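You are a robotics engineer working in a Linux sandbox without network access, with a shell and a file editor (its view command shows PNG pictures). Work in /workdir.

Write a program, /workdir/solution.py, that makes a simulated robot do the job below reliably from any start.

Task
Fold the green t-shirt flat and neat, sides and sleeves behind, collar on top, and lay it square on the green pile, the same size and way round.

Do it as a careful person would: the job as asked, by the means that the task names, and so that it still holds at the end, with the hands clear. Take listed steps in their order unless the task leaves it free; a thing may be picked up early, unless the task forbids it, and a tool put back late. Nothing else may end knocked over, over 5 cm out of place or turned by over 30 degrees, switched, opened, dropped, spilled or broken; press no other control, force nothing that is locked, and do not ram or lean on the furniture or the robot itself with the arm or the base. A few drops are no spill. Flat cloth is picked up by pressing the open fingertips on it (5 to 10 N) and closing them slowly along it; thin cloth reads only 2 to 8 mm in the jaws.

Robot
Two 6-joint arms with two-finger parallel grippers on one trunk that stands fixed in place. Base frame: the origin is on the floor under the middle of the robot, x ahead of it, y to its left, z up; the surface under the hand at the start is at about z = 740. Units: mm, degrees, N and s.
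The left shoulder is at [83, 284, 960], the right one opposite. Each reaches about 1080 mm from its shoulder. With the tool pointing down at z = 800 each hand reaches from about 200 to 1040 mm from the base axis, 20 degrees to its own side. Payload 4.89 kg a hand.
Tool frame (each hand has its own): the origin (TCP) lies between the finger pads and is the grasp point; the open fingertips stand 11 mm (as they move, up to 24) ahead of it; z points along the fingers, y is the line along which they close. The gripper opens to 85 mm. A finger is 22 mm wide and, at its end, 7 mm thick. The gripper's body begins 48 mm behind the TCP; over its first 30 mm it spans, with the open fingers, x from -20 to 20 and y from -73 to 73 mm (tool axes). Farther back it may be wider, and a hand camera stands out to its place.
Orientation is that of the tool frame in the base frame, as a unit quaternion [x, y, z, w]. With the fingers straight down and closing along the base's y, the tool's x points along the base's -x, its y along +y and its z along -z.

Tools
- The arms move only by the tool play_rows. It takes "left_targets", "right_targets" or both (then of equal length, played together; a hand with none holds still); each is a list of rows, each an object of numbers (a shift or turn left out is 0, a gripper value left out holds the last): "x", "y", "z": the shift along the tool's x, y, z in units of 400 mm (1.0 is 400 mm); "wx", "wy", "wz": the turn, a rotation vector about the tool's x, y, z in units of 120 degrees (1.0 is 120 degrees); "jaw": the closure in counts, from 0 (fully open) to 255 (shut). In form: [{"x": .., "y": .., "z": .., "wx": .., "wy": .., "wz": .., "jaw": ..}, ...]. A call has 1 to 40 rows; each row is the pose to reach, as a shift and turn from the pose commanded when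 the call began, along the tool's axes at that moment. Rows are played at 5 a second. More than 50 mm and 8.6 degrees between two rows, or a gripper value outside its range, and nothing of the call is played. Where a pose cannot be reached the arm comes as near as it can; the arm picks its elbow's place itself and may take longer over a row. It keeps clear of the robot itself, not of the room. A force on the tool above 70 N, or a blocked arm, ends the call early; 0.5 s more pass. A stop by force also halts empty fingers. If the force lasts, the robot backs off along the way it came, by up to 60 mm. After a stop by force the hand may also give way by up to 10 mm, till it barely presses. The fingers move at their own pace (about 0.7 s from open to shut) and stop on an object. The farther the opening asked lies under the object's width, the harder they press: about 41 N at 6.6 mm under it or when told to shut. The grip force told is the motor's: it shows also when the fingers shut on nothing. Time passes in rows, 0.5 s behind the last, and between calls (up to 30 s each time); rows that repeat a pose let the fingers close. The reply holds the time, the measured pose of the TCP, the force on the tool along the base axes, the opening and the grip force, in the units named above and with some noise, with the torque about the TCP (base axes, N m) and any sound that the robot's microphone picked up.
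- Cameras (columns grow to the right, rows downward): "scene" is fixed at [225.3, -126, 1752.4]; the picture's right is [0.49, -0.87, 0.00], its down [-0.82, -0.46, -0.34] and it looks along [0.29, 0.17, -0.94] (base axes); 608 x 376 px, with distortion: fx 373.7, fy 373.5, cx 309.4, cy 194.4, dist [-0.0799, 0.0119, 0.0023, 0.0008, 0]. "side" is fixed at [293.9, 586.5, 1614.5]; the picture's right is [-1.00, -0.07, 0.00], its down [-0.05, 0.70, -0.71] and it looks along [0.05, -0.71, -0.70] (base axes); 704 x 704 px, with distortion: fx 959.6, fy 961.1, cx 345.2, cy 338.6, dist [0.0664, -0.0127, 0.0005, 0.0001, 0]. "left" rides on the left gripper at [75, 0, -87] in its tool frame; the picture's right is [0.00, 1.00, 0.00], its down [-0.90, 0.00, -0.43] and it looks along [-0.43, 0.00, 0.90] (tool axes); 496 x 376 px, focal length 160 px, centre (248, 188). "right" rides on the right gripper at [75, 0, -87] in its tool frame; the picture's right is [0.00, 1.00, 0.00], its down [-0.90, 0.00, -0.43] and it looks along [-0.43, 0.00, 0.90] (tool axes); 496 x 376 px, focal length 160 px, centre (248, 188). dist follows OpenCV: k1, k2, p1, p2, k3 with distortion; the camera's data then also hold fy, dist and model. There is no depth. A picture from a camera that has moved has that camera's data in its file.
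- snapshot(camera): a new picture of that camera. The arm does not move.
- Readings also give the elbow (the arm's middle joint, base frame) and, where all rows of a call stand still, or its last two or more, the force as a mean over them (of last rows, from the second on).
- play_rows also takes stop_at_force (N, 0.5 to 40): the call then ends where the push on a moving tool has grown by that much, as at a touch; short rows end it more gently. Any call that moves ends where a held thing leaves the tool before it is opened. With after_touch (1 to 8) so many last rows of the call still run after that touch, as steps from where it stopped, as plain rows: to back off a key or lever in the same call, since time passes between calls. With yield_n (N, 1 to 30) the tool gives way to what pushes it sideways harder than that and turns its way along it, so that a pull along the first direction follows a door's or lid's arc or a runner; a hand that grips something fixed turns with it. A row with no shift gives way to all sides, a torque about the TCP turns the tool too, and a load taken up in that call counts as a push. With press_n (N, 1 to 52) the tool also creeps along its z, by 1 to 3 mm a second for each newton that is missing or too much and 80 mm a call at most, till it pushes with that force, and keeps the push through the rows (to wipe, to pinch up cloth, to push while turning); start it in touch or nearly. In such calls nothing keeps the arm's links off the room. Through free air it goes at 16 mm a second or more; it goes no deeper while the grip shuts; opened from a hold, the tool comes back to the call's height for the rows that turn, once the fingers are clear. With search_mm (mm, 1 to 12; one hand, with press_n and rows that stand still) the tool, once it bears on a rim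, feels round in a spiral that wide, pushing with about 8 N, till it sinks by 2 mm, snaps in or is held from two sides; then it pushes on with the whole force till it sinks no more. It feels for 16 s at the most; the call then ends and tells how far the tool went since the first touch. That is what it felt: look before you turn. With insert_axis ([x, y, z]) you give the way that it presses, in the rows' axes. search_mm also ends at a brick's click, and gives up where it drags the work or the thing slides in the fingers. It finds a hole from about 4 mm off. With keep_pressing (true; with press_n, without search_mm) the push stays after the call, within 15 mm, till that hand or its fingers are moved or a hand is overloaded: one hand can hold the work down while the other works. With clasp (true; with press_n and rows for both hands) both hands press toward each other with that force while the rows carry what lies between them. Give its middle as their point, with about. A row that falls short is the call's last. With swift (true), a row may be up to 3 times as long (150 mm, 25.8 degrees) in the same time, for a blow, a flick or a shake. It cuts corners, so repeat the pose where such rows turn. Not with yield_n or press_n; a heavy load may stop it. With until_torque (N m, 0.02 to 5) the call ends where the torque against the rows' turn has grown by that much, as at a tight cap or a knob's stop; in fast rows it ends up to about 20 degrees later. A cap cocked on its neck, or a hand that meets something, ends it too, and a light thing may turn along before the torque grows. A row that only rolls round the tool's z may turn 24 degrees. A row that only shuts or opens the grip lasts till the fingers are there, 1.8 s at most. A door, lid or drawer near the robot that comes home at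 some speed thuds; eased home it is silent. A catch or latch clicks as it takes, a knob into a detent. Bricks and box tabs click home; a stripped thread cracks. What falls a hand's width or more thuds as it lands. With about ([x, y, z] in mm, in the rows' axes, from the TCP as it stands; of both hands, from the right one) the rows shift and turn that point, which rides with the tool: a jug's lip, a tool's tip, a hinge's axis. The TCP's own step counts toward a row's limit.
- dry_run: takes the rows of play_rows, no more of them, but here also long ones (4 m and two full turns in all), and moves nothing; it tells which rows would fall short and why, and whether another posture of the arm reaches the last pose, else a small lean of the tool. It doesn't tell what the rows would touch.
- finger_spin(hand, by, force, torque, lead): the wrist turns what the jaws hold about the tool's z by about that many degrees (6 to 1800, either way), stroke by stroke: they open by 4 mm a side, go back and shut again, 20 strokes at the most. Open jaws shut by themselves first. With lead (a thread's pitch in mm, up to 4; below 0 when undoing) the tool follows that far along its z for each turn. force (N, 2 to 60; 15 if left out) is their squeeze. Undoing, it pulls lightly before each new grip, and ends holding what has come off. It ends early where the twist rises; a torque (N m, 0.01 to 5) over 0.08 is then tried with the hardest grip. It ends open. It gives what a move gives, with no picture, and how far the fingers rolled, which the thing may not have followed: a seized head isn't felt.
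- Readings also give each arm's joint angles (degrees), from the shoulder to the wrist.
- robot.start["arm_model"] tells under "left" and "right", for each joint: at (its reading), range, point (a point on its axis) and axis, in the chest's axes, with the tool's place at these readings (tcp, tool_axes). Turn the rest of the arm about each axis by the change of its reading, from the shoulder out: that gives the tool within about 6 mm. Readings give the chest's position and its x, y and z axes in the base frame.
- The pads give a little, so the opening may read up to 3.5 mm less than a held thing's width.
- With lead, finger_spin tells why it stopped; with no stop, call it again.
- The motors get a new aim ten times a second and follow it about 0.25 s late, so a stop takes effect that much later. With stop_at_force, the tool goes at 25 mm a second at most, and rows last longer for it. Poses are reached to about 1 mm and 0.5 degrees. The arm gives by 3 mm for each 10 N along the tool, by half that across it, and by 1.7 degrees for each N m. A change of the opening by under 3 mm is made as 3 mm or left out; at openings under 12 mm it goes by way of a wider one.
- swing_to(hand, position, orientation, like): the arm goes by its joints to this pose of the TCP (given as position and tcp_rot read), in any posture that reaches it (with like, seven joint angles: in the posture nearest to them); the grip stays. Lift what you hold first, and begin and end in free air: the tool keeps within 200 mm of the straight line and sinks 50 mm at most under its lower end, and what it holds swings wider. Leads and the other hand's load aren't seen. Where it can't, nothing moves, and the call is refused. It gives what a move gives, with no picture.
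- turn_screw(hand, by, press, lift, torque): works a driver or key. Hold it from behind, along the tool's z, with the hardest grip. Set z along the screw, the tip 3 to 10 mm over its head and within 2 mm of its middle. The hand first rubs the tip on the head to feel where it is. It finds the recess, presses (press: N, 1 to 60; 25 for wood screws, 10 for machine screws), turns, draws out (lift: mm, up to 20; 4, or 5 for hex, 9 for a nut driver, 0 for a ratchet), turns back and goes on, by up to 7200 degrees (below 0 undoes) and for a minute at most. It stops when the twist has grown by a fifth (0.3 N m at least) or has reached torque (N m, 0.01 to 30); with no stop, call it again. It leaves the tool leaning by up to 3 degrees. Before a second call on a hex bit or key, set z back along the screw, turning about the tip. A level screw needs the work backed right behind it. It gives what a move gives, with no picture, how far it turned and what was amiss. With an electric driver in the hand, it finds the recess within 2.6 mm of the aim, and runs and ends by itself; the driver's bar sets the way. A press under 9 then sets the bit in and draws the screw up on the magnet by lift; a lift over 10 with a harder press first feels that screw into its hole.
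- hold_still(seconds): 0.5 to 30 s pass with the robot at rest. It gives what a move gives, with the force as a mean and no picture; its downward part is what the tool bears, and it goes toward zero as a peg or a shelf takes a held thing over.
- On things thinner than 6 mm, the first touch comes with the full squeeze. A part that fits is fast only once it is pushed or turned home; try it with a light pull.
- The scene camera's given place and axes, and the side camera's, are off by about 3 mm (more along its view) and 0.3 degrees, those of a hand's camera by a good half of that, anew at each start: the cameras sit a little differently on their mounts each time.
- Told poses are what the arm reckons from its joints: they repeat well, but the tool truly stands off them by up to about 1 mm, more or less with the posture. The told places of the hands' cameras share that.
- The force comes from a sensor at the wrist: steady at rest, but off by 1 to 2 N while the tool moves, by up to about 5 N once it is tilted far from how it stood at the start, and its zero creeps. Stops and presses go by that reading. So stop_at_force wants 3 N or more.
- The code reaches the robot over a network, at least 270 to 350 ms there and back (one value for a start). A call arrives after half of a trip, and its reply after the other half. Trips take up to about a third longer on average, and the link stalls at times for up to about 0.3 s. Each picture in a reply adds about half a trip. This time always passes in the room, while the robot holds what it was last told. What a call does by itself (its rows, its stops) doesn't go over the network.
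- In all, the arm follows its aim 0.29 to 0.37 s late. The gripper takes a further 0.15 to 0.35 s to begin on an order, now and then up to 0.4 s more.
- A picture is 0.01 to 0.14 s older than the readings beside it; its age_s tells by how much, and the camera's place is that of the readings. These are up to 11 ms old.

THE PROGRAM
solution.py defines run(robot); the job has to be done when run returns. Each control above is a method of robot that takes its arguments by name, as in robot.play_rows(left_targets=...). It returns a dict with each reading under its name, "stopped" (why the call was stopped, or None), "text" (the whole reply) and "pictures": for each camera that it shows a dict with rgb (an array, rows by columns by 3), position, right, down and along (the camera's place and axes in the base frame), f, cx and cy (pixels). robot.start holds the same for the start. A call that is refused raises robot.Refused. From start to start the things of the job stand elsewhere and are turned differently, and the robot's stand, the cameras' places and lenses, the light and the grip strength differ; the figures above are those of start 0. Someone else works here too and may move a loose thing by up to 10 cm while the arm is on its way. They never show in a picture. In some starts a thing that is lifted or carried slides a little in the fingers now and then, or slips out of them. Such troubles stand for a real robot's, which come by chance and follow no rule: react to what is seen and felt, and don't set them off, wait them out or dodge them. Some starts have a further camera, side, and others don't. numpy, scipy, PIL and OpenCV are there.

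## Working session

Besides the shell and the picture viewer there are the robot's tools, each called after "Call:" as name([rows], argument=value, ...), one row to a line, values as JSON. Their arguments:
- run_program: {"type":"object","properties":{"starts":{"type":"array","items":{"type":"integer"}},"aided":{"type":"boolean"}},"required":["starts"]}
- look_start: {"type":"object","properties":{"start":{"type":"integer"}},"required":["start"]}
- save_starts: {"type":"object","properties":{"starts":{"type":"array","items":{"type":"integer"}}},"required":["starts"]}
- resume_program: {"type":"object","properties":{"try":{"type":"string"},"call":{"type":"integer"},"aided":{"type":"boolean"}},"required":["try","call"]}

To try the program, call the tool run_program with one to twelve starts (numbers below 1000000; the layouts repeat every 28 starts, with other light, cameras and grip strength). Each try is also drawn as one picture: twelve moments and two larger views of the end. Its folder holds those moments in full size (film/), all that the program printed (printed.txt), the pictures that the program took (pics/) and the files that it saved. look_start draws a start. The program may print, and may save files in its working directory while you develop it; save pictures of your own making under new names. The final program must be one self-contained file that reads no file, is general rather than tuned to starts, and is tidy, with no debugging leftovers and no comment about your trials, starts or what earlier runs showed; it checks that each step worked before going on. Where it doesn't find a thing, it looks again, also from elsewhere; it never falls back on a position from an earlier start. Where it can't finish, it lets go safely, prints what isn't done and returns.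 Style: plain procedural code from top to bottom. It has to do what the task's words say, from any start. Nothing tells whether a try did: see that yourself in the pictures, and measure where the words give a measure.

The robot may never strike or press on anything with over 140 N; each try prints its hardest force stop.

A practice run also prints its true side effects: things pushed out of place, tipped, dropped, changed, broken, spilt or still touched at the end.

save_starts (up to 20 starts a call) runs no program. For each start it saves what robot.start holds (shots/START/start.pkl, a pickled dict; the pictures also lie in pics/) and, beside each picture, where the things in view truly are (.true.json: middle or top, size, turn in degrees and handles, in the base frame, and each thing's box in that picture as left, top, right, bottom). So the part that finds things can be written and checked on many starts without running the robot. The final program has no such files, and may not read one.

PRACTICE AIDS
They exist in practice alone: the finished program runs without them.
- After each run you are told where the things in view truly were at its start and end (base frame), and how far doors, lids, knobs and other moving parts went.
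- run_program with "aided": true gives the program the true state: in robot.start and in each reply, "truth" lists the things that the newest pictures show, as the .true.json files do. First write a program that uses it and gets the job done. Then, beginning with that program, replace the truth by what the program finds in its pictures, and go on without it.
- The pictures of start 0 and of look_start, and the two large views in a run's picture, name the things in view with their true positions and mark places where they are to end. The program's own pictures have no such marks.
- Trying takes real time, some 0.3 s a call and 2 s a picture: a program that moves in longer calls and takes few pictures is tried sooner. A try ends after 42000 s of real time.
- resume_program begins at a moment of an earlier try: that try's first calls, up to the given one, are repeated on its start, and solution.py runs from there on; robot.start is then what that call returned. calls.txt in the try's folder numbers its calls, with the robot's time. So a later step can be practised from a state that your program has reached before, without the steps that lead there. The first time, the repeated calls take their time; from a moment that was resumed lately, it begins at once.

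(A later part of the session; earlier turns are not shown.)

```bash
cd /workdir && sed -n 420,800p core.py
```

```text
    return all(holds(hand) and norm(state["pose"][hand][0] - way[-1][0]) < 45 for hand, way in ways.items())


def lay_down(poses, start, step):
    """Carry the cloth on, and open the fingers on the way to the last poses, so that they smooth down what they held."""
    if not carry(poses, start, -1, step):
        set_down()
        return False
    ends = {}
    for hand, way in poses.items():                # fingers that lean would drag the cloth along, so they go less far
        p, (end, rot) = way[-2][-1][0], way[-1][-1]
        ends[hand] = [(p + (end - p) * rot.apply(UP)[2] ** 2, rot)]
    tracks = paced(ends, 13)
    if not play({hand: [state["pose"][hand]] + track for hand, track in tracks.items()}, 30):
        let_go(poses)
    return True


# ---------------------------------------------------------------- seeing

PIXEL = 2.0
GRID = np.stack(np.meshgrid(1400 - PIXEL * np.arange(660), 950 - PIXEL * np.arange(1000), indexing="ij"), -1).astype(np.float32)


def to_pixels(points):
    return (GRID[0, 0] - points)[..., ::-1] / PIXEL


def project(picture, points):
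    """Columns and rows at which the picture shows the points."""
    d = points - np.asarray(picture["position"], np.float32)
    x, y, z = [d @ np.asarray(picture[axis], np.float32) for axis in ("right", "down", "along")]
    x, y = x / np.maximum(z, 1e-3), y / np.maximum(z, 1e-3)
    if "dist" in picture:
        k1, k2, p1, p2, k3 = map(float, picture["dist"])
        r2 = np.minimum(x * x + y * y, 2)
        k = 1 + r2 * (k1 + r2 * (k2 + r2 * k3))
        x, y = x * k + 2 * p1 * x * y + p2 * (r2 + 2 * x * x), y * k + p1 * (r2 + 2 * y * y) + 2 * p2 * x * y
    return picture["cx"] + picture["f"] * x, picture["cy"] + picture.get("fy", picture["f"]) * y


def look(hand, picture=None):
    """A picture from the hand's camera, cut off above the fingers. Notes where the camera sits on the hand."""
    picture = dict(picture or state["robot"].snapshot(camera=hand)["pictures"][hand], name=hand)
    p, rot = measured(hand)
    rows = int(project(picture, p + rot.apply([14, 0, 27]))[1])
    picture["whole"], picture["rgb"] = picture["rgb"], picture["rgb"][:rows]
    middle = np.tan(np.arctan((np.array([0, rows]) - picture["cy"]) / picture["f"]).mean())
    ray = unit(picture["along"] + middle * np.array(picture["down"]))
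    state["camera"][hand] = rot.inv().apply(picture["position"] - p), rot.inv().apply(ray)
    return picture


def sample(picture, points):
    """The picture's colours at a grid of points, and where it shows them."""
    cols, rows = [np.clip(c, -9, 9999).astype(np.float32) for c in project(picture, points)]
    height, width = picture["rgb"].shape[:2]
    seen = (cols > 1) & (cols < width - 2) & (rows > 1) & (rows < height - 2)
    return cv2.remap(picture["rgb"].astype(np.float32), cols, rows, cv2.INTER_CUBIC), seen


def woodlike(image):
    r, g, b = np.moveaxis(image, -1, 0)
    return (r > 0.97 * g) & (r > 1.3 * b) & (g > 1.1 * b) & (r > 45)


def on_table(margin=6):
    t, x, y = state["table"], GRID[..., 0], GRID[..., 1]
    return (x > t["near"] + margin) & (x < t["far"] - margin) & (y < t["left"] - margin) & (y > t["right"] + margin)


def overhead(pictures, z=TABLE + 4):
    """The pictures drawn onto the level plane at height z, with masks of what they show there."""
    points = np.dstack([GRID, np.full(GRID.shape[:2], z, np.float32)])
    image, best = np.zeros_like(points), np.full(GRID.shape[:2], np.inf)
    for picture in pictures:
        colours, seen = sample(picture, points)
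        wood = colours[seen & on_table() & woodlike(colours)]
        if len(wood) > 5000:
            state["balance"][picture["name"]] = WOOD / np.median(wood, 0)
        d = points - np.asarray(picture["position"], np.float32)
        cost = norm(d) / picture["f"] + 3 * norm(d[..., :2]) / abs(d[..., 2])
        take = seen & (cost < best)
        image[take], best[take] = colours[take] * state["balance"].get(picture["name"], 1), cost[take]
    r, g, b = np.moveaxis(cv2.GaussianBlur(image, (0, 0), 0.7), -1, 0)
    green = (r < 0.97 * g) & (g > 1.15 * b) & (g > 20)
    flame = (r > 2.6 * b) & (r > 1.2 * g) & (r > 110)
    white = (b > 0.8 * r) & (b > 140) & on_table()
    cloth = cv2.morphologyEx((green | flame | white).astype(np.uint8), cv2.MORPH_CLOSE, disc(5)) > 0
    return dict(image=image, seen=np.isfinite(best), green=green, flame=flame, white=white, wood=woodlike(image), z=z,
                cloth=binary_fill_holes(cloth & on_table(-8)), eyes=[np.array(p["position"]) for p in pictures])


def disc(radius):
    size = 2 * round(radius / PIXEL) + 1
    return cv2.getStructuringElement(cv2.MORPH_ELLIPSE, (size, size))


def blobs(mask, radius=3, least=4000):
    """The parts of a mask that a disc fits into, the largest first."""
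    mask = cv2.morphologyEx(mask.astype(np.uint8), cv2.MORPH_OPEN, disc(radius))
    _, labels, stats, _ = cv2.connectedComponentsWithStats(mask, connectivity=4)
    return [labels == i for i in np.argsort(-stats[:, 4]) if i and stats[i, 4] * PIXEL ** 2 > least]


def outline(mask):
    """Points every 2 mm round a blob, with the blob on their left."""
    contour = max(cv2.findContours(mask.astype(np.uint8), cv2.RETR_EXTERNAL, cv2.CHAIN_APPROX_NONE)[0], key=len)[:, 0]
    points = gaussian_filter1d(GRID[contour[:, 1], contour[:, 0]].astype(float), 1.5, axis=0, mode="wrap")
    if cv2.contourArea(points.astype(np.float32), oriented=True) < 0:
        points = points[::-1]
    run = np.r_[0, np.cumsum(norm(np.diff(points, axis=0)))]
    points = np.stack([np.interp(np.arange(0, run[-1], 2), run, c) for c in points.T], -1)
    ahead = unit(np.roll(points, -2, 0) - np.roll(points, 2, 0))
    return points + ahead[:, ::-1] * [1, -1] * PIXEL / 2


def survey(centre, height, z):
    """Look down on the table round the centre with both hands."""
    travel({hand: viewpoint(hand, at(centre + xy(0, SIDE[hand] * 0.45 * height), z), height, 90 * SIDE[hand]) for hand in HANDS})
    return overhead([look(hand) for hand in HANDS], z)


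def still_there(view, hand):
    """Whether the cloth under the hand lies as it did in the view."""
    picture = look(hand)
    now = overhead([dict(picture, rgb=picture["whole"])], view["z"])
    near = (norm(GRID - fingertips(hand)[:2]) < 70) & now["seen"] & view["seen"]
    gone = now["wood"] & ~now["cloth"] & (cv2.erode(view["cloth"].astype(np.uint8), disc(14)) > 0)
    come = now["green"] & (cv2.dilate(view["cloth"].astype(np.uint8), disc(35)) == 0)
    return (near & (gone | come)).sum() * PIXEL ** 2 < 500


def scan(x, lengthwise):
    """Look over the table from high up, along its length or across it."""
    travel({hand: viewpoint(hand, at((x, 280 * SIDE[hand]), TABLE), 620, 0 if lengthwise else 90 * SIDE[hand]) for hand in HANDS})
    return [look(hand) for hand in HANDS]


def table_extent(pictures, axis, band):
    """From where to where the table reaches along an axis, judged within a band of the other one. Else None."""
    view = overhead(pictures, TABLE)
    counted = view["seen"] & (GRID[..., 1 - axis] > band[0]) & (GRID[..., 1 - axis] < band[1])
    share = ((view["green"] | view["wood"]) & counted).sum(1 - axis) / (counted.sum(1 - axis) + 1)
    labels, count = label(share > 0.7)
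    if count == 0:
        return None
    along = (GRID[:, 0, 0], GRID[0, :, 1])[axis][labels == 1 + np.argmax(np.bincount(labels)[1:])]
    return float(along.min()), float(along.max())


def find_table(x):
    """Note where the table's edges are, with a first look at that distance. Returns a view of the table, or None."""
    table = state["table"] = dict(near=100, far=1400, left=950, right=-1050)
    pictures = scan(x, False)
    depth = table_extent(pictures, 0, (-350, 350))
    if depth is None:
        return None
    table["near"], table["far"] = depth
    pictures += scan(np.mean(depth) - 40, True)
    length = table_extent(pictures, 1, depth)
    if length is None:
        return None
    table["right"], table["left"] = length
    return overhead(pictures, TABLE + 20)


def facing(points, direction):
    """The way that the side of an outline faces, which faces in about that direction."""
    for _ in range(3):
        out, along = in_frame(points, (points.min(0) + points.max(0)) / 2, direction)
        side = (out > 0) & (abs(along) < 0.65 * abs(along).max())
        direction = toward(bearing(direction) - np.degrees(np.arctan(np.polyfit(along[side], out[side], 1)[0])))
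    return direction


def rectangle(points, ahead):
    """The rectangle that an outline follows, turned as nearly as possible toward ahead."""
    ahead = left_of(unit(facing(points, -left_of(ahead)) - facing(points, left_of(ahead))))
    centre, distances = (points.min(0) + points.max(0)) / 2, []
    for direction in (ahead, left_of(ahead), -ahead, -left_of(ahead)):
        out, along = in_frame(points, centre, direction)
        distances.append(np.median(out[(out > 0) & (abs(along) < 0.6 * abs(along).max())]))
    front, left, back, right = distances
    centre = centre + ahead * (front - back) / 2 + left_of(ahead) * (left - right) / 2
    return dict(centre=centre, ahead=ahead, length=front + back, width=left + right)


def logo(view, mask):
    """The middle of the flame within a mask and the direction in which it points, or None."""
    flames = blobs(view["flame"] & mask, 2, 400)
    if not flames:
        return None
    flame = GRID[flames[0]].mean(0)
    near, blue = mask & (norm(GRID - flame) < 115) & ~view["wood"], view["image"][..., 2]
    letters = GRID[near & (blue > 1.5 * np.median(blue[near]))]
    return (flame, unit(flame - letters.mean(0))) if len(letters) * PIXEL ** 2 > 1000 else None


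def spot_pile(view):
    """The middle of the squarest piece of cloth that shows a logo, or None."""
    best = None
    for part in blobs(view["cloth"], 30, 25000):
        points = outline(part)
        centre, size, _ = cv2.minAreaRect(points.astype(np.float32))
        fill = area(points) / (size[0] * size[1])
        if fill > 0.82 and (view["flame"] & part).any() and (best is None or fill > best[0]):
            best = fill, np.array(centre)


def top_height(pictures, centre):
    """The height at which two pictures agree on the print round the centre."""
    patch = np.stack(np.meshgrid(np.arange(-60, 61, 2), np.arange(-60, 61, 2)), -1) + centre
    heights, scores = np.arange(TABLE, TABLE + 150), []
    for z in heights:
        points = np.dstack([patch, np.full(patch.shape[:2], z)])
        a, b = [sample(picture, points)[0][..., 0].ravel() for picture in pictures]
        scores.append(np.corrcoef(a, b)[0, 1])
    return heights[np.nanargmax(scores)]


def look_at_pile(centre):
    """Two pictures from the right hand, the second from straight above the centre."""
    pictures = []
    for shift in (xy(0, 170), xy(0, 0)):
        travel({"left": rest_pose("left"), "right": viewpoint("right", at(centre + shift, TABLE + 40), 350, 0)})
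        pictures.append(look("right"))
    return pictures


def measure_pile(centre):
    """Look at the pile from close by. Returns its rectangle, with ahead toward the collar, or None."""
    for _ in range(3):
        pictures = look_at_pile(centre)
        view = overhead(pictures[1:], TABLE + 40)
        parts = [part for part in blobs(view["cloth"], 20, 25000) if logo(view, part)]
        if not parts:
            return None
        part = min(parts, key=lambda part: norm(GRID[part].mean(0) - centre))
        seen_at, flame = GRID[part].mean(0).astype(float), logo(view, part)[0]
        if norm(seen_at - centre) < 35:
            top = top_height(pictures, flame)
            view = overhead(pictures[1:], top - 10)
            part = min(blobs(view["cloth"], 20, 25000), key=lambda part: norm(GRID[part].mean(0) - centre))
            mark = logo(view, part)
            return mark and dict(rectangle(outline(part), mark[1]), top=top + 4, flame=mark[0])
        centre = seen_at
    return None


def find_pile():
    """Note where the table and the pile are. Returns a view of the table, or None."""
    for x in (560, 760, 400):
        view = find_table(x)
        centre = view and spot_pile(view)
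        state["pile"] = None if centre is None else measure_pile(centre)
        if state["pile"]:
            return view
    return None


def follow_pile():
    """Measure the pile anew, as it may have been moved. A measure that the shirt spoils is passed over."""
    pile = measure_pile(state["pile"]["centre"])
    if pile and all(abs(pile[key] - state["pile"][key]) < 10 for key in ("length", "width", "top")):
        state["pile"] = pile


def pile_corners(margin=0):
    pile = state["pile"]
    ahead, left = pile["ahead"] * (pile["length"] / 2 + margin), left_of(pile["ahead"]) * (pile["width"] / 2 + margin)
    return pile["centre"] + np.array([ahead + left, ahead - left, -ahead - left, -ahead + left])


def pile_shadow(view):
    """The part of a view that the pile fills."""
    foot, mask = pile_corners(16), np.zeros(GRID.shape[:2], np.uint8)
    eye = min(view["eyes"], key=lambda eye: norm(eye[:2] - state["pile"]["centre"]))
    top = eye[:2] + (foot - eye[:2]) * (eye[2] - view["z"]) / (eye[2] - state["pile"]["top"])
    cv2.fillConvexPoly(mask, cv2.convexHull(to_pixels(np.r_[foot, top]).astype(np.int32)), 1)
    return mask > 0


def shirt_in(view):
    """The mask of the shirt in a view, or None."""
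    parts = blobs(view["cloth"] & ~pile_shadow(view))
    return parts[0] if parts else None


def find_shirt(centre, height=420, z=TABLE + 4):
    """Look for the shirt round the centre, then all over the table. Returns a view with its mask and outline, or None."""
    middle = (state["table"]["near"] + state["table"]["far"]) / 2 - 40
    found = None
    for _ in range(3):
        view = survey(centre, height, z)
        mask = shirt_in(view)
        if mask is None:
            mask = shirt_in(overhead(scan(middle, False) + scan(middle, True)))
            if mask is None:
                break
        else:
            found = dict(view, shirt=mask, outline=outline(mask))
            if view["seen"][cv2.dilate(mask.astype(np.uint8), disc(8)) > 0].all():
                break
        centre, height = GRID[mask].mean(0).astype(float), 420
    return found


def area(points):
    return cv2.contourArea(points.astype(np.float32))


def lies_open(points):
    return area(points) > 0.76 * HEM * LENGTH


def tip_grip(points, i):
    """Where to pinch the tip at point i of an outline, and the direction into the cloth."""
    inward = unit(points[np.arange(i - 22, i + 23) % len(points)].mean(0) - points[i])
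    ahead = points[(i + 22) % len(points)] - points[i - 22]
    inward = unit(inward + unit(left_of(ahead)))
    return points[i] + (7 + bite()) * inward, bearing(inward)


def find_hem(points):
    """The hem's corners in an outline, in the order of the outline, or None."""
    before, after = points - np.roll(points, 25, 0), np.roll(points, -25, 0) - points
    bend = wrap(bearing(after) - bearing(before))
    corners = [i for i in np.flatnonzero(bend > 50) if bend[i] == bend[np.arange(i - 20, i + 21) % len(points)].max()]
    best, slack = None, 1.6 if lies_open(points) else 1
    for i, j in itertools.permutations(corners, 2):
        edge = points[np.arange(i, j if j > i else j + len(points)) % len(points)]
        along, width = unit(points[j] - points[i]), norm(points[j] - points[i])
        bulge = abs((edge - points[i]) @ left_of(along)).max()
        if not 0.75 * HEM < width < 1.1 * HEM or bulge > 25 * slack:
            continue
        sides = [points[(k + way * np.arange(20, 70)) % len(points)] - points[k] for k, way in ((i, -1), (j, 1))]
        slant = max(abs(wrap(bearing(side) - bearing(along) - 90)).max() for side in sides)
        flaw = slant + bulge + abs(width - HEM) / 5
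        if slant < 28 * slack and (best is None or flaw < best[0]):
            best = flaw, points[i], points[j]
    return best and best[1:]


def collar_tips(points, origin, ahead):
    """The foremost points of an outline on either side of a middle line."""
    u, v = in_frame(points, origin, ahead)
    return np.array([points[np.argmax(np.where(abs(v * way - 60) < 45, u, 0))] for way in (1, -1)])


def fit_body(points, origin, ahead, width=None):
    """Fit a frame (the hem's middle and the way to the collar) to an outline, with the shirt's measures. Else None.

    Given the spread shirt's width, the middle line is reckoned from a side that is still unfolded, if there is just one.
    """
    for _ in range(3):
        u, v = in_frame(points, origin, ahead)
        bands = [(u > 30) & (u < 130) & (v * way > 0) for way in (1, -1)] + [(u < 60) & (abs(v) < 70)]
        if not (0.9 * LENGTH < u.max() < 1.1 * LENGTH and all(band.any() for band in bands)):
            return None
        sides = [np.median(v[band]) for band in bands[:2]]
        collar = collar_tips(points, origin, ahead)
        middle = np.mean(sides)
        if width and abs(middle) > 20 and 0.62 * width < sides[0] - sides[1] < 0.87 * width:
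            middle = sides[int(middle < 0)] - np.sign(middle) * width / 2
        waist = origin + ahead * 80 + left_of(ahead) * middle
        origin = origin + ahead * np.median(u[bands[2]])
        collar_shows = 72 < norm(collar[0] - collar[1]) < 130
        ahead = unit(collar.mean(0) - waist) if collar_shows or not width else ahead
        origin = waist + ahead * ((origin - waist) @ ahead)
    if not (collar_shows or width):
        return None
    return dict(origin=origin, ahead=ahead, length=(collar.mean(0) - origin) @ ahead, width=width or sides[0] - sides[1])


def side_profile(points, body, way):
    """How far one side of an outline lies from the middle line, at each of the STATIONS."""
    u, v = in_frame(points, body["origin"], body["ahead"])
    return np.array([(way * v)[abs(u - station) < 25].max(initial=0) for station in STATIONS])
```

```bash
cd /workdir && sed -n 800,1173p core.py
```

```text
def measure_body(points):
    """The frame of a shirt that lies spread flat, or None."""
    hem = find_hem(points)
    body = hem and fit_body(points, (hem[0] + hem[1]) / 2, left_of(unit(hem[1] - hem[0])))
    if not body or body["width"] < 0.92 * HEM or body["length"] < 0.96 * LENGTH:
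        return None
    sides = np.array([side_profile(points, body, way) for way in (1, -1)]) - body["width"] / 2
    square = abs((hem[1] - hem[0]) @ body["ahead"]) < 45 and abs(sides[:, :4]).max() < 24
    u, v = in_frame(points, body["origin"], body["ahead"])
    shoulders = v[u > 0.85 * body["length"]]       # these are narrow where a sleeve is tucked under
    return body if square and min(shoulders.max(), -shoulders.min()) > 0.44 * HEM else None


def measure_packet(points, ahead):
    """The frame (the fold's middle and the way to the collar) of a shirt that is folded to fit the pile, or None."""
    ahead, pile = -facing(points, -ahead), state["pile"]
    u, v = in_frame(points, 0, ahead)
    fits = abs(np.ptp(u) - 10 - pile["length"]) < 22 and abs(np.ptp(v) + 18 - pile["width"]) < 25
    if not fits or area(points) < 0.8 * np.ptp(u) * np.ptp(v):
        return None
    across = v[u < u.min() + 50]
    return dict(origin=ahead * np.median(u[u < u.min() + 15]) + left_of(ahead) * (across.max() + across.min()) / 2,
                ahead=ahead, width=np.ptp(across))


def corner_grip(mask, direction, inset=14):
    """The point of a mask that lies farthest in a direction and that far inside."""
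    inside = GRID[cv2.distanceTransform(mask.astype(np.uint8), cv2.DIST_L2, 5) * PIXEL >= inset + 1].astype(float)
    return inside[np.argmax(inside @ direction)]


# ---------------------------------------------------------------- spreading

def work_place():
    """Where the middle of the hem lies for folding: in reach of both arms, left of the pile. The collar points to the left."""
    near = state["table"]["near"]
    x = max(np.clip(near + 300, 555, 700), near + np.clip(790 - near, 210, 240))
    reach = np.sqrt(max(1030 ** 2 - (x + 100) ** 2, 0))
    return xy(x, max(pile_corners()[:, 1].max() + 70, -180, 420 - reach))


def hang_and_lay(view, grips, closing, lift, lays, spans, holding=(), inward=None):
    """Lift two points of the shirt, pull the cloth between them taut, and lay it down.

    lift and each of lays are lists of (middle of the hands, height, direction from the right hand to the left); the first
    of lays that the arms can follow is taken. spans has the width when lifted and the one expected. Inward is given when
    the hands take an edge, not tips. Returns whether the shirt was laid down, or None where the arms can't do it.
    """
    slant, best = 0 if inward is None else 90, None
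    for lay in lays:
        ways = {}
        for hand in HANDS:
            offset = slant + 180 * round((closing[hand] - lift[0][2] - slant) / 180)
            ways[hand] = [(grips[hand], closing[hand])]
            for keys, span in zip((lift, lay), spans):
                ways[hand] += [(at(middle + SIDE[hand] * toward(line) * span / 2, z), line + offset) for middle, z, line in keys]
        poses, room = plan(ways, holding)
        if best is None or room > best[0]:
            best = room, poses, lay
        if room > 8:
            break
    room, poses, lay = best
    if room < -45 and not holding:
        return None
    if not (poses and pinch({hand: poses[hand] for hand in HANDS if hand not in holding}, view, inward)
            and carry(poses, 1, 1 + len(lift), 60)):
        set_down()
        return False
    outward = at(toward(lift[-1][2]), 0) * (spans[1] - spans[0] + 90) / 2
    move({hand: [shifted(state["pose"][hand], SIDE[hand] * outward)] for hand in HANDS}, 10, stop_at_force=3)
    more = min((norm(fingertips("left") - fingertips("right")) - 12 - spans[1]) / 2, 6)
    poses = {hand: [[raised(hand, shifted(pose, SIDE[hand] * more * at(toward(key[2]), 0)), 0) for pose in leg]
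                    for leg, key in zip(poses[hand][-len(lay):], lay)] for hand in HANDS}
    pause = 0 if inward is None else 2             # a shirt that hangs from an edge comes to rest before it is laid
    if not (all(map(holds, HANDS)) and (not pause or carry(poses, 0, pause, 44))):
        set_down()
        return False
    return lay_down(poses, pause, 44)


def lay_by_tips(grips, closing, holding=()):
    """Lay the shirt down from two tips, away from the robot. Returns the places of the tips, or None."""
    near = state["table"]["near"]
    y = min(work_place()[1] + 260, state["table"]["left"] - 280)
    start = max(near + 15, 370)
    end = min(start + 460, 975)
    middle = (grips["left"] + grips["right"])[:2] / 2
    line = 90 + wrap(bearing(grips["left"] - grips["right"]) - 90)
    span = min(norm(grips["left"] - grips["right"]) + 40, 470)
    lift = [(xy(start + 60, y), TABLE + 450, 90)]
    if not holding:
        lift.insert(0, ((middle + lift[0][0]) / 2, TABLE + 300, (line + 90) / 2))
    lay = [(xy(start, y), TABLE + 440, 90), (xy(start + 110, y), TABLE + 340, 90),
           (xy(end - 8, y), TABLE + 22, 90), (xy(end, y), TABLE + 22, 90)]
    laid = hang_and_lay(None, grips, closing, lift, [lay], (span, 540), holding)
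    return [fingertips(hand)[:2] for hand in HANDS] if laid else None


def draw_out(points):
    """Hang the shirt from a tip on its left, trail it over the table, and take the trailing tip with the other hand."""
    grip, inward = tip_grip(points, np.argmax(points @ toward(140 if lies_open(points) else 90)))
    inward = wrap(inward + 90) - 90
    x, y = max(state["table"]["near"] + 200, 520), max(work_place()[1], -200)
    poses, _ = plan({"left": [(at(grip, TABLE + 3), inward), (at(grip, TABLE + 300), inward), (at((x, y + 40), TABLE + 660), -90),
                              (at((x, y + 200), TABLE + 530), -90), (at((x, y + 440), TABLE + 300), -90)]})
    travel({"right": rest_pose("right")})
    if not (pinch(poses) and carry(poses, 1, 3, 70) and carry(poses, 3)):
        set_down()
        return None
    travel({"right": viewpoint("right", at((x, y + 150), TABLE), 360, -90)})
    mask = shirt_in(overhead([look("right")]))
    if mask is None:               # it hangs from a fold, too short to trail: laid back, its lowest tip is the next one taken
        travel({"right": rest_pose("right")})
        back = [(at((x, y + aside), TABLE + z), -90) for aside, z in ((460, 470), (410, 340), (170, 150), (40, 22), (25, 22))]
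        lay_down(plan({"left": [(fingertips("left"), -90)] + back}, ["left"])[0], 1, 48)
        return None
    points = outline(mask)
    grip, inward = tip_grip(points, np.argmax(np.where(points[:, 1] < points[:, 1].min() + 110, points @ [0.9, -1], -np.inf)))
    return lay_by_tips({"left": fingertips("left"), "right": at(grip, TABLE + 3)}, {"left": -90, "right": inward}, ["left"])


def lay_by_apex(points, ends):
    """The shirt lies doubled along the line between the ends: take the tip farthest from it, and the far end."""
    apex = np.argmax(abs((points - ends[0]) @ left_of(unit(ends[1] - ends[0]))))
    end = max(ends, key=lambda end: norm(end - points[apex]))
    far = np.argmax(np.where(norm(points - end) < 90, norm(points - points[apex]), 0))
    tips = dict(zip(HANDS, sorted((tip_grip(points, i) for i in (apex, far)), key=lambda tip: -tip[0][1])))
    return lay_by_tips({hand: at(tips[hand][0], TABLE + 3) for hand in HANDS}, {hand: tips[hand][1] for hand in HANDS})


def face_up(view):
    return ((view["flame"] | view["white"]) & view["shirt"]).sum() * PIXEL ** 2 > 600


def lay_by_hem(view, hem):
    """Lift the shirt by the corners of its hem and lay it across the table at the work place, face down where the arms can."""
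    along = unit(hem[1] - hem[0])
    inward = left_of(along)
    corners = [corner_grip(view["shirt"] & (norm(GRID - corner) < 90), way * along - inward) + bite() * inward
               for corner, way in zip(hem, (-1, 1))]
    turn_over = face_up(view) if abs(along[0]) > 0.9 else along[1] < 0
    right, left = corners[::-1] if turn_over else corners
    line = 90 + wrap(bearing(left - right) - 90)
    place = work_place()
    limit = min(state["table"]["left"] - 20, np.sqrt(1010 ** 2 - (place[0] - 195) ** 2) - 340)
    drag = np.clip(limit - place[1] - LENGTH, 15, 100)
    lift, lays = [((left + right) / 2 + 60 * inward, TABLE + 200, line)], []
    for skew in range(0, 31, 5):       # where the right hand can't reach as far as the left one, it stays behind
        top = place + xy(0, LENGTH + drag) + (HEM / 2 - 10) * (toward(-skew) - xy(1, 0)) - xy(4 * skew, 0)
        lays.append([((lift[0][0] + top) / 2, TABLE + LENGTH + 40, (line + skew) / 2), (top, TABLE + LENGTH + 10, skew),
                     (xy((top[0] + place[0]) / 2, top[1] - 110), TABLE + 400, skew),
                     (xy(place[0], top[1] - 300), TABLE + 250, skew / 2),
                     (place + xy(0, 40 + drag), TABLE + 100, 0), (place + xy(0, 18 + drag / 3), TABLE + 25, 0),
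                     (place + xy(0, 18), TABLE + 12, 0), (place + xy(0, 3), TABLE + 12, 0)])
    return hang_and_lay(view, {"left": at(left, TABLE + 2), "right": at(right, TABLE + 2)}, dict.fromkeys(HANDS, bearing(inward)),
                        lift, lays, (norm(left - right), HEM - 20), inward=inward)


def open_out(view, steps, ends):
    """Take the next step toward a spread shirt, and add its name to the steps so far.

    Ends are the two tips by which the shirt was last laid down, if it was. Returns the new ones, or None.
    """
    points = view["outline"]
    hem = find_hem(points)
    if hem and steps[-1:] == ["hem"] and norm(hem[1] - hem[0]) < 0.88 * HEM:
        hem = None                 # a corner is tucked in, and another grip on it would keep it so
    if hem and steps[-3:] != ["hem"] * 3 and lay_by_hem(view, hem) is not None:
        steps.append("hem")
        return None
    if ends and steps[-3:] != ["apex"] * 3:
        steps.append("apex")
        return lay_by_apex(points, ends) or ends
    steps.append("tip")
    return draw_out(points)


def ready_to_fold(view):
    """The frame of the shirt if it lies flat and face down at the work place, else None."""
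    body = measure_body(view["outline"])
    in_place = body and norm(body["origin"] - work_place()) < 75 and abs(bearing(body["ahead"]) - 90) < 15
    return body if in_place and not face_up(view) else None


# ---------------------------------------------------------------- folding

def fold(view, corners, inward, reaches, land):
    """Pinch an edge at its corners and lay it over inward, about a crease that lies that far from each corner."""
    ways = {}
    for hand, corner in corners.items():
        grip, reach = corner + bite() * inward, max(reaches[hand] - bite(), 15)
        arc = [at(grip + inward * reach * (1 - np.cos(a)), TABLE + 2 + 0.8 * reach * np.sin(a) + land * a / np.pi)
               for a in np.radians(np.arange(0, 181, 30))]
        ways[hand] = [(point, bearing(inward)) for point in arc + [arc[-1] + at(12 * inward, 0)]]
    poses, _ = plan(ways)
    if len(corners) == 1:
        travel({hand: rest_pose(hand) for hand in HANDS})
    if poses and pinch(poses, view, inward):
        lay_down(poses, 1, 35)


def crease():
    """How far from the middle line the sides are folded: inside the pile's edge, as a flap rolls open a little when carried."""
    return state["pile"]["width"] / 2 - 16


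def fold_side(view, body, way, hands):
    """Fold one side onto the back: the left hand takes the sleeve, the right one the corner of the hem."""
    origin, ahead, out = body["origin"], body["ahead"], way * left_of(body["ahead"])
    cloth, upper = view["shirt"] & on_table(30), (GRID - origin) @ ahead > LENGTH / 2
    corners = {"left": corner_grip(cloth & upper, out + 0.35 * ahead), "right": corner_grip(cloth & ~upper, out - ahead)}
    low = origin + out * (crease() - 3 * way)
    high = origin + ahead * LENGTH + out * (crease() + 1 + 7 * way)     # at the shoulder, the upper flap draws tighter
    inward = -way * left_of(unit(high - low))
    fold(view, {hand: corners[hand] for hand in hands}, inward, {hand: (low - corners[hand]) @ inward for hand in hands}, 14)


def fold_sides(view, body):
    """Fold both sides onto the back, and again what still lies beyond a crease. Returns the new view and frame, or None."""
    for folds_left in range(5, -1, -1):
        beyond = {way: side_profile(view["outline"], body, way) - crease() for way in (-1, 1)}
        if min(np.median(part[4:]) for part in beyond.values()) < -20:
            break
        unfolded = [way for way in beyond if beyond[way].max() > 20]
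        if not unfolded:
            return view, body
        if folds_left:
            halves = dict(zip(("right", "left"), np.split(beyond[unfolded[0]], [4])))
            fold_side(view, body, unfolded[0], [hand for hand in HANDS if halves[hand].max() > 20])
            view = find_shirt(body["origin"] + body["ahead"] * LENGTH / 2, 350, TABLE + 8)
            body = view and fit_body(view["outline"], body["origin"], body["ahead"], body["width"])
            if not body:
                break
    return None


def fold_hem(view, body):
    """Fold the lower half onto the back of the upper one. Returns a view of the folded shirt and its frame, or None."""
    for _ in range(3):
        ahead = rectangle(view["outline"], body["ahead"])["ahead"]
        corners = {hand: corner_grip(view["shirt"], -SIDE[hand] * left_of(ahead) - ahead) for hand in HANDS}
        middle = body["origin"] + ahead * (body["length"] / 2 - 7)
        fold(view, corners, ahead, {hand: (middle - corners[hand]) @ ahead for hand in HANDS}, 28)
        view = find_shirt(middle + ahead * LENGTH / 4, 280, TABLE + 12)
        packet = view and measure_packet(view["outline"], ahead)
        if packet:
            return view, packet
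        body = view and fit_body(view["outline"], body["origin"], ahead)
        if not body:
            break
    return None


# ---------------------------------------------------------------- stacking

def carry_to_pile(view, packet):
    """Lift the folded shirt by its fold and lay it on the pile collar first, so face up. Returns whether it got there."""
    pile, ahead = state["pile"], packet["ahead"]
    depth = 36 + bite()                            # deep enough to hold the flaps as well
    middle, half = packet["origin"] + depth * ahead, min(packet["width"] / 2 - 19, 78)
    hang, top, line, goal = pile["length"] + 30 - depth, pile["top"], bearing(ahead) - 90, bearing(pile["ahead"]) + 90
    final = pile["centre"] - pile["ahead"] * (pile["length"] / 2 - depth + 2) + 2 * left_of(pile["ahead"])
    for sooner in range(0, 61, 15):    # where the pile is hard to reach, the collar is set down short of its place
        keys = [(middle + 60 * ahead, TABLE + 130, line), (middle + 150 * ahead, top + hang + 25, line)]
        descent = [(hang - 12 - sooner, hang + 25), (hang - 20 - sooner, hang - 15), (0.52 * hang, 0.62 * hang),
                   (35, 60), (0, 20), (2 - depth, 20)]
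        keys += [(final + toward(goal - 89) * out, top + z, goal) for out, z in descent]
        poses, room = plan({hand: [(at(middle + way * half * toward(line), TABLE + 4), line + 90)]
                            + [(at(c + way * (half + 3) * toward(a), z), a + 90) for c, z, a in keys]
                            for hand, way in SIDE.items()})
        if room > -8:
            break
    if not (poses and pinch(poses, view, ahead, depth + 22, 9)):
        return False
    if not carry(poses, 1, 4, 45):
        set_down()
        return False
    lay_down(poses, 4, 30)
    return True


def fold_and_stack(view, body):
    """Fold the spread shirt and lay it on the pile. Returns whether it got there."""
    strip = fold_sides(view, body)
    view, packet = strip and fold_hem(*strip) or (None, None)
    for _ in range(3):
        if not packet:
            break
        follow_pile()
        if carry_to_pile(view, packet):
            return True
        view = find_shirt(packet["origin"] + packet["ahead"] * LENGTH / 4, 280, TABLE + 12)
        packet = view and not face_up(view) and measure_packet(view["outline"], packet["ahead"])
    return False


def inspect_pile():
    """Whether the shirt lies on the pile, and whether it lies there square, face up and the same way round."""
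    pile = state["pile"]
    pictures = look_at_pile(pile["centre"])
    view = overhead(pictures[1:], pile["top"] + 12)
    parts = blobs(view["cloth"], 3, 25000)
    if not parts:
        return False, False
    part = min(parts, key=lambda part: norm(GRID[part].mean(0) - pile["centre"]))
    mark = logo(view, part)
    there = top_height(pictures, pile["flame"]) > pile["top"] + 4
    if not (there and mark):
        return there, False
    points, size = outline(part), xy(pile["length"], pile["width"])
    offsets = np.array(in_frame(points, pile["centre"], pile["ahead"]))
    low, high = offsets.min(1), offsets.max(1)
    within = (np.maximum(high, -low) < size / 2 + [28, 25]).all() and (high - low < size + [37, 30]).all()
    box = rectangle(points, pile["ahead"])
    sticks_out = abs(np.array(in_frame(points, box["centre"], box["ahead"]))).max(1) - xy(box["length"], box["width"]) / 2
    collar = in_frame(collar_tips(points, *mark).mean(0), pile["centre"], pile["ahead"])[1]
    centred = abs(collar) < 26 and abs(collar - (low[1] + high[1]) / 2) < 22 and norm(mark[0] - pile["flame"]) < 40
    return True, bool(within and sticks_out.max() < 15 and centred and mark[1] @ pile["ahead"] > 0.9)


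def take_back():
    """Lift the shirt off the pile by its chest and put it down at the work place."""
    pile = state["pile"]
    chest, closing, high = pile["centre"] + 30 * pile["ahead"], bearing(pile["ahead"]), pile["top"] + 430
    poses, _ = plan({"right": [(at(chest, pile["top"] + 16), closing), (at(chest, high), closing),
                               (at(work_place() + xy(-50, 170), high), closing)]})
    travel({"left": rest_pose("left")})
    if pinch(poses):
        carry(poses)
    set_down()


# ---------------------------------------------------------------- the job

def do_job():
    """Look at the shirt and take the step that it needs, until it lies on the pile. Returns what isn't done, or None."""
    view = find_pile()
    if not view:
        return "the pile wasn't found, so the shirt is neither folded nor stacked"
    mask = shirt_in(view)
    centre = work_place() + xy(0, LENGTH / 2) if mask is None else GRID[mask].mean(0).astype(float)
    steps, ends = [], None
    for steps_left in range(STEPS, -1, -1):
        view = find_shirt(centre)
        body = view and ready_to_fold(view)
        if view and not body:
            ends = open_out(view, steps, ends) if steps_left else None
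        else:
            steps, ends = [], None
            if not view or fold_and_stack(view, body):     # a shirt that isn't on the table may lie on the pile
                there, neat = inspect_pile()
                if neat:
                    return None
                if not (there or view):
                    return "the shirt wasn't found, so it isn't folded and stacked"
                if there and steps_left < 9:               # too few are left to spread and fold it anew
                    return "the shirt is on the pile, but not neat and square"
                if there:
                    take_back()
        follow_pile()
        centre = work_place() + xy(0, LENGTH / 2)
    return "the shirt could not be spread and folded, so it isn't on the pile"


def run(robot):
    state.update(robot=robot, reading=robot.start, camera={}, balance={}, doubt=False, misses=0)
    state["pose"] = {hand: measured(hand) for hand in HANDS}
    for hand in HANDS:
        look(hand, robot.start["pictures"].get(hand))
    undone = do_job()
    travel({hand: rest_pose(hand) for hand in HANDS})
    print(f"Not done: {undone}." if undone else "The shirt lies folded on the pile.")
```

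```bash
cd /workdir && cat e31.py; echo ------; cat e32.py; echo ------; cat ms.sh; echo -----; cat rp.py
```

```text
# features of spread shirt, strip and packet against the final print position
from rp import *
import sys,re
def cycles():
    for f in sorted(sum([glob.glob(f'runs/{r}_start*/log.txt') for r in ('014','015','016')],[])):
        d=f[:-8]; log=open(f).read(); V=re.findall(r'view (v\d+) after call \d+ (\S+)',log)
        for i,(v,w) in enumerate(V):
            if w.startswith('inspect'):
                j=max(j for j in range(i) if V[j][1].startswith('find_shirt')); k=max(j for j in range(i) if V[j][1].startswith('fold_sides')); m=max(j for j in range(i) if V[j][1].startswith('fold_hem'))
                L=lambda n:pickle.load(open(f'{d}/{V[n][0]}.pkl','rb'))
                state.update(L(i)[3]); yield d[5:]+v,L(j)[0],L(k)[0],L(m)[0],L(i)[0]
    for f in sorted(glob.glob('/tmp/rp_01[7-9]*.pkl')):
        rec,st=pickle.load(open(f,'rb')); state.update(st)
        for i,(tag,pics) in enumerate(rec):
            if tag.startswith('PILE'):
                j=max(j for j in range(i) if rec[j][0]=='READY'); yield f[8:-4]+'.%d'%i,rec[j][1],rec[i-2][1],rec[i-1][1],pics[1:]
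def final(fin):
    pile=state['pile']; c=pile['centre']; view=overhead(fin,pile['top']+12)
    part=min(blobs(view['cloth'],3,25000),key=lambda p:norm(GRID[p].mean(0)-c)); pts=outline(part); mark=logo(view,part)
    F=lambda q:in_frame(q,c,pile['ahead']); u,v=F(pts); col=F(collar_tips(pts,*mark).mean(0))[1]
    book=GRID[blobs(view['white']&part,5,500)[0]].astype(float); w,e=np.linalg.eigh(np.cov(book.T)); tilt=(wrap(bearing(e[:,1])-bearing(pile['ahead'])))%180-90
    return [col,col-(v.min()+v.max())/2,F(mark[0])[1],F(book.mean(0))[1],tilt,np.ptp(v),F(mark[0])[0]]
if __name__=='__main__':
  R=[];N=[]
  for name,sp,st,pk,fin in cycles():
    try:
        points=outline(shirt_in(overhead(sp))); hem=find_hem(points); body=fit_body(points,(hem[0]+hem[1])/2,left_of(unit(hem[1]-hem[0])))
        u,v=in_frame(points,body['origin'],body['ahead']); sh=v[u>0.85*body['length']]; c=collar_tips(points,body['origin'],body['ahead'])
        sides=np.array([side_profile(points,body,way) for way in (1,-1)])
        a=[body['width'],body['length'],(hem[1]-hem[0])@body['ahead'],norm(c[0]-c[1]),(c[0]-c[1])@body['ahead'],sh.max()+sh.min(),sides[0,3]-sides[1,3],bearing(body['ahead'])-90]
        pts=outline(shirt_in(overhead(st,TABLE+8))); rc=rectangle(pts,xy(0,1)); b=fit_body(pts,body['origin'],body['ahead'],body['width']); tips=collar_tips(pts,b['origin'],b['ahead']).mean(0)
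        s=[in_frame(tips,rc['centre'],rc['ahead'])[1],in_frame(rc['centre'],body['origin'],body['ahead'])[1],wrap(bearing(rc['ahead'])-bearing(body['ahead']))]
        pts=outline(shirt_in(overhead(pk,TABLE+12))); ah=-facing(pts,-rc['ahead']); u,v=in_frame(pts,0,ah); ac=v[u<u.min()+50]; mid=(ac.max()+ac.min())/2
        p=[np.ptp(ac),tips@left_of(ah)-mid,wrap(bearing(ah)-bearing(rc['ahead'])),u[v>mid+30].max()-u[v<mid-30].max(),bearing(state['pile']['ahead']),state['pile']['centre'][0],state['pile']['centre'][1]]
        row=a+s+p+final(fin)
    except Exception as e: print(name,'fail',repr(e)); continue
    print('%-18s'%name,'W%3.0f L%3.0f sk%3.0f c%3.0f ct%3.0f sh%3.0f sd%3.0f a%2.0f | tips%3.0f mid%3.0f rot%2.0f | W%3.0f tips%3.0f fs%2.0f hs%3.0f dir%3.0f %3.0f %4.0f | col%3.0f rel%3.0f fl%3.0f bk%3.0f tilt%3.0f W%3.0f fu%3.0f'%tuple(row),flush=True); R.append(row); N.append(name)
  pickle.dump((N,R),open('e31.pkl','wb'))
  R=np.array(R); np.set_printoptions(precision=2,suppress=True,linewidth=220); print(np.corrcoef(R.T)[18:23]); print(R.mean(0)); print(R.std(0))
------
import pickle,itertools,numpy as np
N,R=pickle.load(open('e31.pkl','rb')); R=np.array(R)
names='W L sk c ct sh sd a tips mid rot pW ptips fs hs dir px py col rel fl bk tilt fW fu'.split(); D=dict(zip(names,R.T))
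i=N.index('017_start407.7'); D['col'][i]=33; D['rel'][i]=18
i=N.index('015_start93v22'); D['col'][i]=5; D['rel'][i]=8
D['b17']=np.array([n.startswith('017') for n in N])*1.; D['b14']=np.array([n.startswith('014') for n in N])*1.
X=names[:18]+['b17','b14']
for tgt in ('col','rel','fl','tilt'):
    y=D[tgt]; print(tgt,'sd %.1f mean %.1f'%(y.std(),y.mean()))
    for k in (1,2,3,4):
        res=[]
        for cols in itertools.combinations(X,k):
            A=np.c_[np.array([D[c] for c in cols]).T,np.ones(len(y))]; w=np.linalg.lstsq(A,y,rcond=None)[0]; h=np.einsum('ij,ji->i',A,np.linalg.pinv(A))
            res.append((np.sqrt((((y-A@w)/(1-h))**2).mean()),cols,np.round(w,2).tolist()))
        for r in sorted(res)[:3]: print('   loo %.1f'%r[0],*r[1:])
for b in ('014','015','016','017'):
    m=np.array([n.startswith(b) for n in N]); print(b,*['%s %.1f±%.1f'%(k,D[k][m].mean(),D[k][m].std()) for k in ('sk','tips','mid','rot','ptips','fs','hs','col','rel','fl','tilt','fW','fu')])
------
sh build.sh
echo "$@" | tr ' ' '\n' | OMP_NUM_THREADS=1 xargs -P2 -I{} sh -c 'python3 mock.py {} $(( {} % 2 )) 2>&1 | tail -5'
for k in "$@"; do python3 - $k <<'P'
import sys,re
k=sys.argv[1]; L=open(f'/tmp/m_start{k}/log.txt').read().split('\n'); out=[];pend=[]
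for l in L:
    if 'plan room' in l: pend.append(l.split()[2])
    elif l.startswith('#') and pend: out.append(l.split()[2].split('/')[0][:9]+':'+','.join(pend)); pend=[]
g=min(int(l.split()[-1]) for l in L if l.startswith('#'))
print(k,*out,'| gap',g,re.findall(r't=(\S+)','\n'.join(l for l in L if l.startswith('#')))[-1],L[-2][:40])
P
done
-----
"""Rebuild what a clean run saw from its pics folder."""
import glob,json,re,os,pickle,numpy as np,cv2,core
from core import *
def pics_of(d):
    out=[]
    for f in sorted(glob.glob(d+'/pics/*.json'),key=lambda f:int(os.path.basename(f).split('_')[0])):
        n,name=os.path.basename(f)[:-5].split('_')[:2]
        if int(n)==0 or name not in HANDS: continue
        p=json.load(open(f)); p['whole']=cv2.imread(f[:-4]+'png')[...,::-1].copy(); p['rgb']=p['whole'][:196]; p['name']=name; p['n']=int(n); out.append(p)
    return out
def start(d):
    P=pics_of(d); it=iter(P); state.clear(); state.update(balance={},misses=0,camera={})
    core.travel=lambda *a,**k:True; core.viewpoint=lambda *a:None; core.look=lambda hand,picture=None: next(it)
    assert find_pile(); return list(it)
def events(d):
    P=start(d); i=0; E=[]; c=state['pile']['centre']
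    over=lambda p: norm(np.array(p['position'][:2])-c)<40 and p['name']=='right' and abs(p['position'][2]-TABLE-390)<25
    while i<len(P):
        a,b=P[i],P[min(i+1,len(P)-1)]
        if a['name']=='left' and b['name']=='right' and b['n']==a['n']+1: E.append(('survey',[a,b])); i+=2
        elif a['name']=='right' and b is not a and over(b) and b['n']-a['n']<=3: E.append(('pile',[a,b])); i+=2
        else: E.append(('one',[a])); i+=1
    return E
def tile(pics,c,a,z,txt,half=160,S=1.25,box=None):
    r=np.arange(half,-half,-1/S); g=np.stack(np.meshgrid(r,r,indexing='ij'),-1)@np.array([a,left_of(a)])+c
    pts=np.dstack([g,np.full(g.shape[:2],z)]).astype(np.float32); im=np.zeros(pts.shape,np.float32); best=np.full(g.shape[:2],np.inf)
    for p in pics:
        col,seen=sample(p,pts); col=col*state['balance'].get(p['name'],1); cost=norm(g-np.array(p['position'][:2])); t=seen&(cost<best); im[t]=col[t]; best[t]=cost[t]
    im=np.clip(im*1.55,0,255).astype(np.uint8)[...,::-1].copy(); h=im.shape[0]//2
    if box: cv2.rectangle(im,(int(h-box[1]/2*S),int(h-box[0]/2*S)),(int(h+box[1]/2*S),int(h+box[0]/2*S)),(0,255,255))
    cv2.putText(im,txt,(4,14),0,.45,(255,255,255),1); return im
def judge(pics):
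    pile=state['pile']; c=pile['centre']; view=overhead(pics[1:],pile['top']+12)
    part=min(blobs(view['cloth'],3,25000),key=lambda p:norm(GRID[p].mean(0)-c)); points=outline(part); mark=logo(view,part)
    if not mark: return ['nomark'],''
    box=rectangle(points,pile['ahead']); out=abs(np.array(in_frame(points,box['centre'],box['ahead']))).max(1)-xy(box['length'],box['width'])/2
    off=np.array(in_frame(points,c,pile['ahead'])); low,high=off.min(1),off.max(1); size=xy(pile['length'],pile['width'])
    col=in_frame(collar_tips(points,*mark).mean(0),c,pile['ahead'])[1]; rel=col-(low[1]+high[1])/2; fl=in_frame(mark[0],pile['flame'],pile['ahead'])
    why=[w for w,b in dict(edge=(np.maximum(high,-low)>size/2+[28,25]).any(),size=(high-low>size+[37,30]).any(),out=out.max()>15,col=abs(col)>26,rel=abs(rel)>22,flame=norm(mark[0]-pile['flame'])>40,dir=mark[1]@pile['ahead']<.9).items() if b]
    return why,'u %4.0f %3.0f v %4.0f %3.0f W %3.0f out %2.0f %2.0f col %3.0f rel %3.0f flame %3.0f %3.0f turn %3.0f'%(low[0],high[0],low[1],high[1],high[1]-low[1],*out,col,rel,*fl,wrap(bearing(box['ahead'])-bearing(pile['ahead'])))
if __name__=='__main__':
    import sys
    for d in sys.argv[1:]:
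        E=events(d); pile=state['pile']; seq=[]; last=None; T=[]; rec=[]
        for kind,pics in E:
            if kind=='survey':
                z=TABLE+4; view=overhead(pics,z); m=shirt_in(view); hgt=pics[0]['position'][2]-TABLE
                if m is None: seq.append('none'); continue
                view.update(shirt=m,outline=outline(m)); b=measure_body(view['outline'])
                tag='READY' if hgt>390 and ready_to_fold(view) else 'pk' if hgt<320 else 'fs' if hgt<390 else ('flat' if b else 'hem' if find_hem(view['outline']) else 'a')+('^' if face_up(view) else '')+'%.0f'%(100*area(view['outline'])/HEM/LENGTH)
                seq.append(tag); rec.append((tag,pics))
            if kind=='pile' and top_height(pics,pile['flame'])>pile['top']+4:
                why,txt=judge(pics); seq.append('\n     PILE@%d %s %s\n    '%(pics[1]['n'],txt,why)); rec.append(('PILE '+' '.join(why),pics))
        print(d,'pile',np.round(pile['centre']),'%.0f'%bearing(pile['ahead']),'%.0fx%.0f'%(pile['length'],pile['width']),'work',np.round(work_place()),'\n    ',*seq,flush=True)
        pickle.dump((rec,{k:state[k] for k in('table','pile','balance')}),open('/tmp/rp_'+d.split('/')[1]+'.pkl','wb'))
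```

```bash
cd /workdir && OMP_NUM_THREADS=1 timeout 200 python3 e32.py 2>&1 | tail -80
```

```text
col sd 22.7 mean 3.1
   loo 19.4 ('rot',) [9.52, 4.02]
   loo 19.5 ('a',) [4.06, 7.52]
   loo 19.8 ('tips',) [-2.02, 1.21]
   loo 17.1 ('a', 'rot') [3.14, 7.47, 7.25]
   loo 17.5 ('sk', 'rot') [-0.61, 8.0, 7.4]
   loo 17.8 ('a', 'tips') [3.08, -1.48, 5.08]
   loo 16.8 ('a', 'rot', 'b17') [3.38, 6.2, 9.72, 4.09]
   loo 17.0 ('a', 'rot', 'ptips') [2.94, 6.45, -0.47, 7.01]
   loo 17.0 ('a', 'tips', 'b17') [3.32, -1.27, 12.81, 1.19]
   loo 16.6 ('a', 'rot', 'ptips', 'b17') [3.18, 5.0, -0.52, 10.37, 3.62]
   loo 16.7 ('a', 'tips', 'rot', 'b17') [3.14, -0.73, 4.22, 9.99, 2.87]
   loo 16.7 ('a', 'mid', 'rot', 'b17') [3.24, 0.74, 6.43, 10.36, 2.78]
rel sd 17.9 mean -0.1
   loo 15.1 ('rot',) [7.66, 0.63]
   loo 15.4 ('a',) [3.2, 3.37]
   loo 15.7 ('tips',) [-1.59, -1.6]
   loo 13.4 ('a', 'rot') [2.45, 6.06, 3.15]
   loo 13.4 ('sk', 'rot') [-0.51, 6.4, 3.45]
   loo 14.1 ('a', 'tips') [2.43, -1.16, 1.45]
   loo 13.3 ('W', 'a', 'rot') [0.35, 2.6, 5.87, -118.16]
   loo 13.3 ('a', 'rot', 'b17') [2.59, 5.33, 5.62, 1.33]
   loo 13.4 ('sk', 'mid', 'rot') [-0.5, 0.59, 6.6, 2.63]
   loo 13.2 ('a', 'rot', 'b17', 'b14') [2.68, 7.33, 7.53, 9.49, -1.48]
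   loo 13.2 ('W', 'ct', 'a', 'rot') [0.44, 0.46, 2.31, 5.65, -148.39]
   loo 13.2 ('W', 'a', 'mid', 'rot') [0.39, 2.51, 0.53, 6.07, -132.76]
fl sd 14.5 mean 2.7
   loo 12.1 ('sd',) [-1.4, 7.58]
   loo 12.1 ('sk',) [-0.61, 6.19]
   loo 12.3 ('a',) [2.68, 5.64]
   loo 11.1 ('sk', 'rot') [-0.52, 3.8, 6.08]
   loo 11.2 ('sk', 'tips') [-0.5, -0.85, 4.81]
   loo 11.4 ('sk', 'b17') [-0.62, 9.45, 3.05]
   loo 10.7 ('sk', 'tips', 'b17') [-0.53, -0.74, 7.87, 2.39]
   loo 10.9 ('ct', 'sd', 'tips') [0.79, -0.9, -0.75, 7.22]
   loo 10.9 ('sk', 'sd', 'tips') [-0.33, -0.68, -0.72, 6.31]
   loo 10.5 ('sk', 'sd', 'tips', 'b17') [-0.37, -0.59, -0.63, 7.12, 3.92]
   loo 10.6 ('ct', 'sd', 'tips', 'b17') [0.79, -0.87, -0.68, 5.93, 5.19]
   loo 10.7 ('sd', 'a', 'tips', 'b17') [-0.68, 1.52, -0.58, 7.27, 3.75]
tilt sd 4.9 mean -1.4
   loo 4.2 ('rot',) [2.0, -1.17]
   loo 4.5 ('a',) [0.74, -0.57]
   loo 4.5 ('sk',) [-0.16, -0.46]
   loo 3.9 ('sk', 'rot') [-0.12, 1.7, -0.5]
   loo 3.9 ('ct', 'rot') [0.35, 1.71, -0.29]
   loo 3.9 ('a', 'rot') [0.53, 1.65, -0.62]
   loo 3.8 ('sk', 'sh', 'rot') [-0.12, 0.05, 1.59, -0.08]
   loo 3.8 ('ct', 'a', 'rot') [0.25, 0.36, 1.55, -0.17]
   loo 3.8 ('sh', 'a', 'rot') [0.05, 0.54, 1.53, -0.18]
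   loo 3.8 ('ct', 'sh', 'a', 'rot') [0.19, 0.04, 0.4, 1.49, 0.06]
   loo 3.8 ('sk', 'sh', 'rot', 'pW') [-0.12, 0.06, 1.54, -0.1, 19.01]
   loo 3.8 ('sk', 'sh', 'mid', 'rot') [-0.12, 0.06, 0.13, 1.62, -0.22]
014 sk 10.1±12.7 tips 1.7±4.4 mid 4.7±2.9 rot -1.8±0.8 ptips 2.8±7.1 fs 0.1±1.8 hs 2.3±7.0 col -12.3±17.2 rel -11.1±15.8 fl -5.5±10.6 tilt -4.1±4.8 fW 219.9±12.6 fu -11.0±6.0
015 sk 7.0±14.0 tips -1.6±5.3 mid -0.3±3.9 rot 0.5±0.8 ptips -0.5±7.4 fs -0.1±1.7 hs 1.3±6.3 col 3.2±17.5 rel 0.8±13.8 fl 1.2±12.6 tilt -0.4±4.1 fW 222.2±12.4 fu -10.3±6.6
016 sk -7.4±11.0 tips -1.3±6.1 mid 0.0±3.1 rot 0.3±0.9 ptips -2.4±7.0 fs -0.0±1.2 hs -1.5±2.7 col 9.0±15.6 rel 3.2±11.4 fl 7.2±14.0 tilt -0.1±4.4 fW 213.5±7.2 fu -12.3±9.6
017 sk 6.4±13.3 tips -2.2±6.9 mid 0.5±3.9 rot 0.5±1.0 ptips -0.3±8.9 fs -0.4±1.3 hs 6.4±7.7 col 12.4±26.0 rel 6.2±20.4 fl 8.5±15.4 tilt -0.6±4.9 fW 221.6±7.5 fu -14.1±9.8
```

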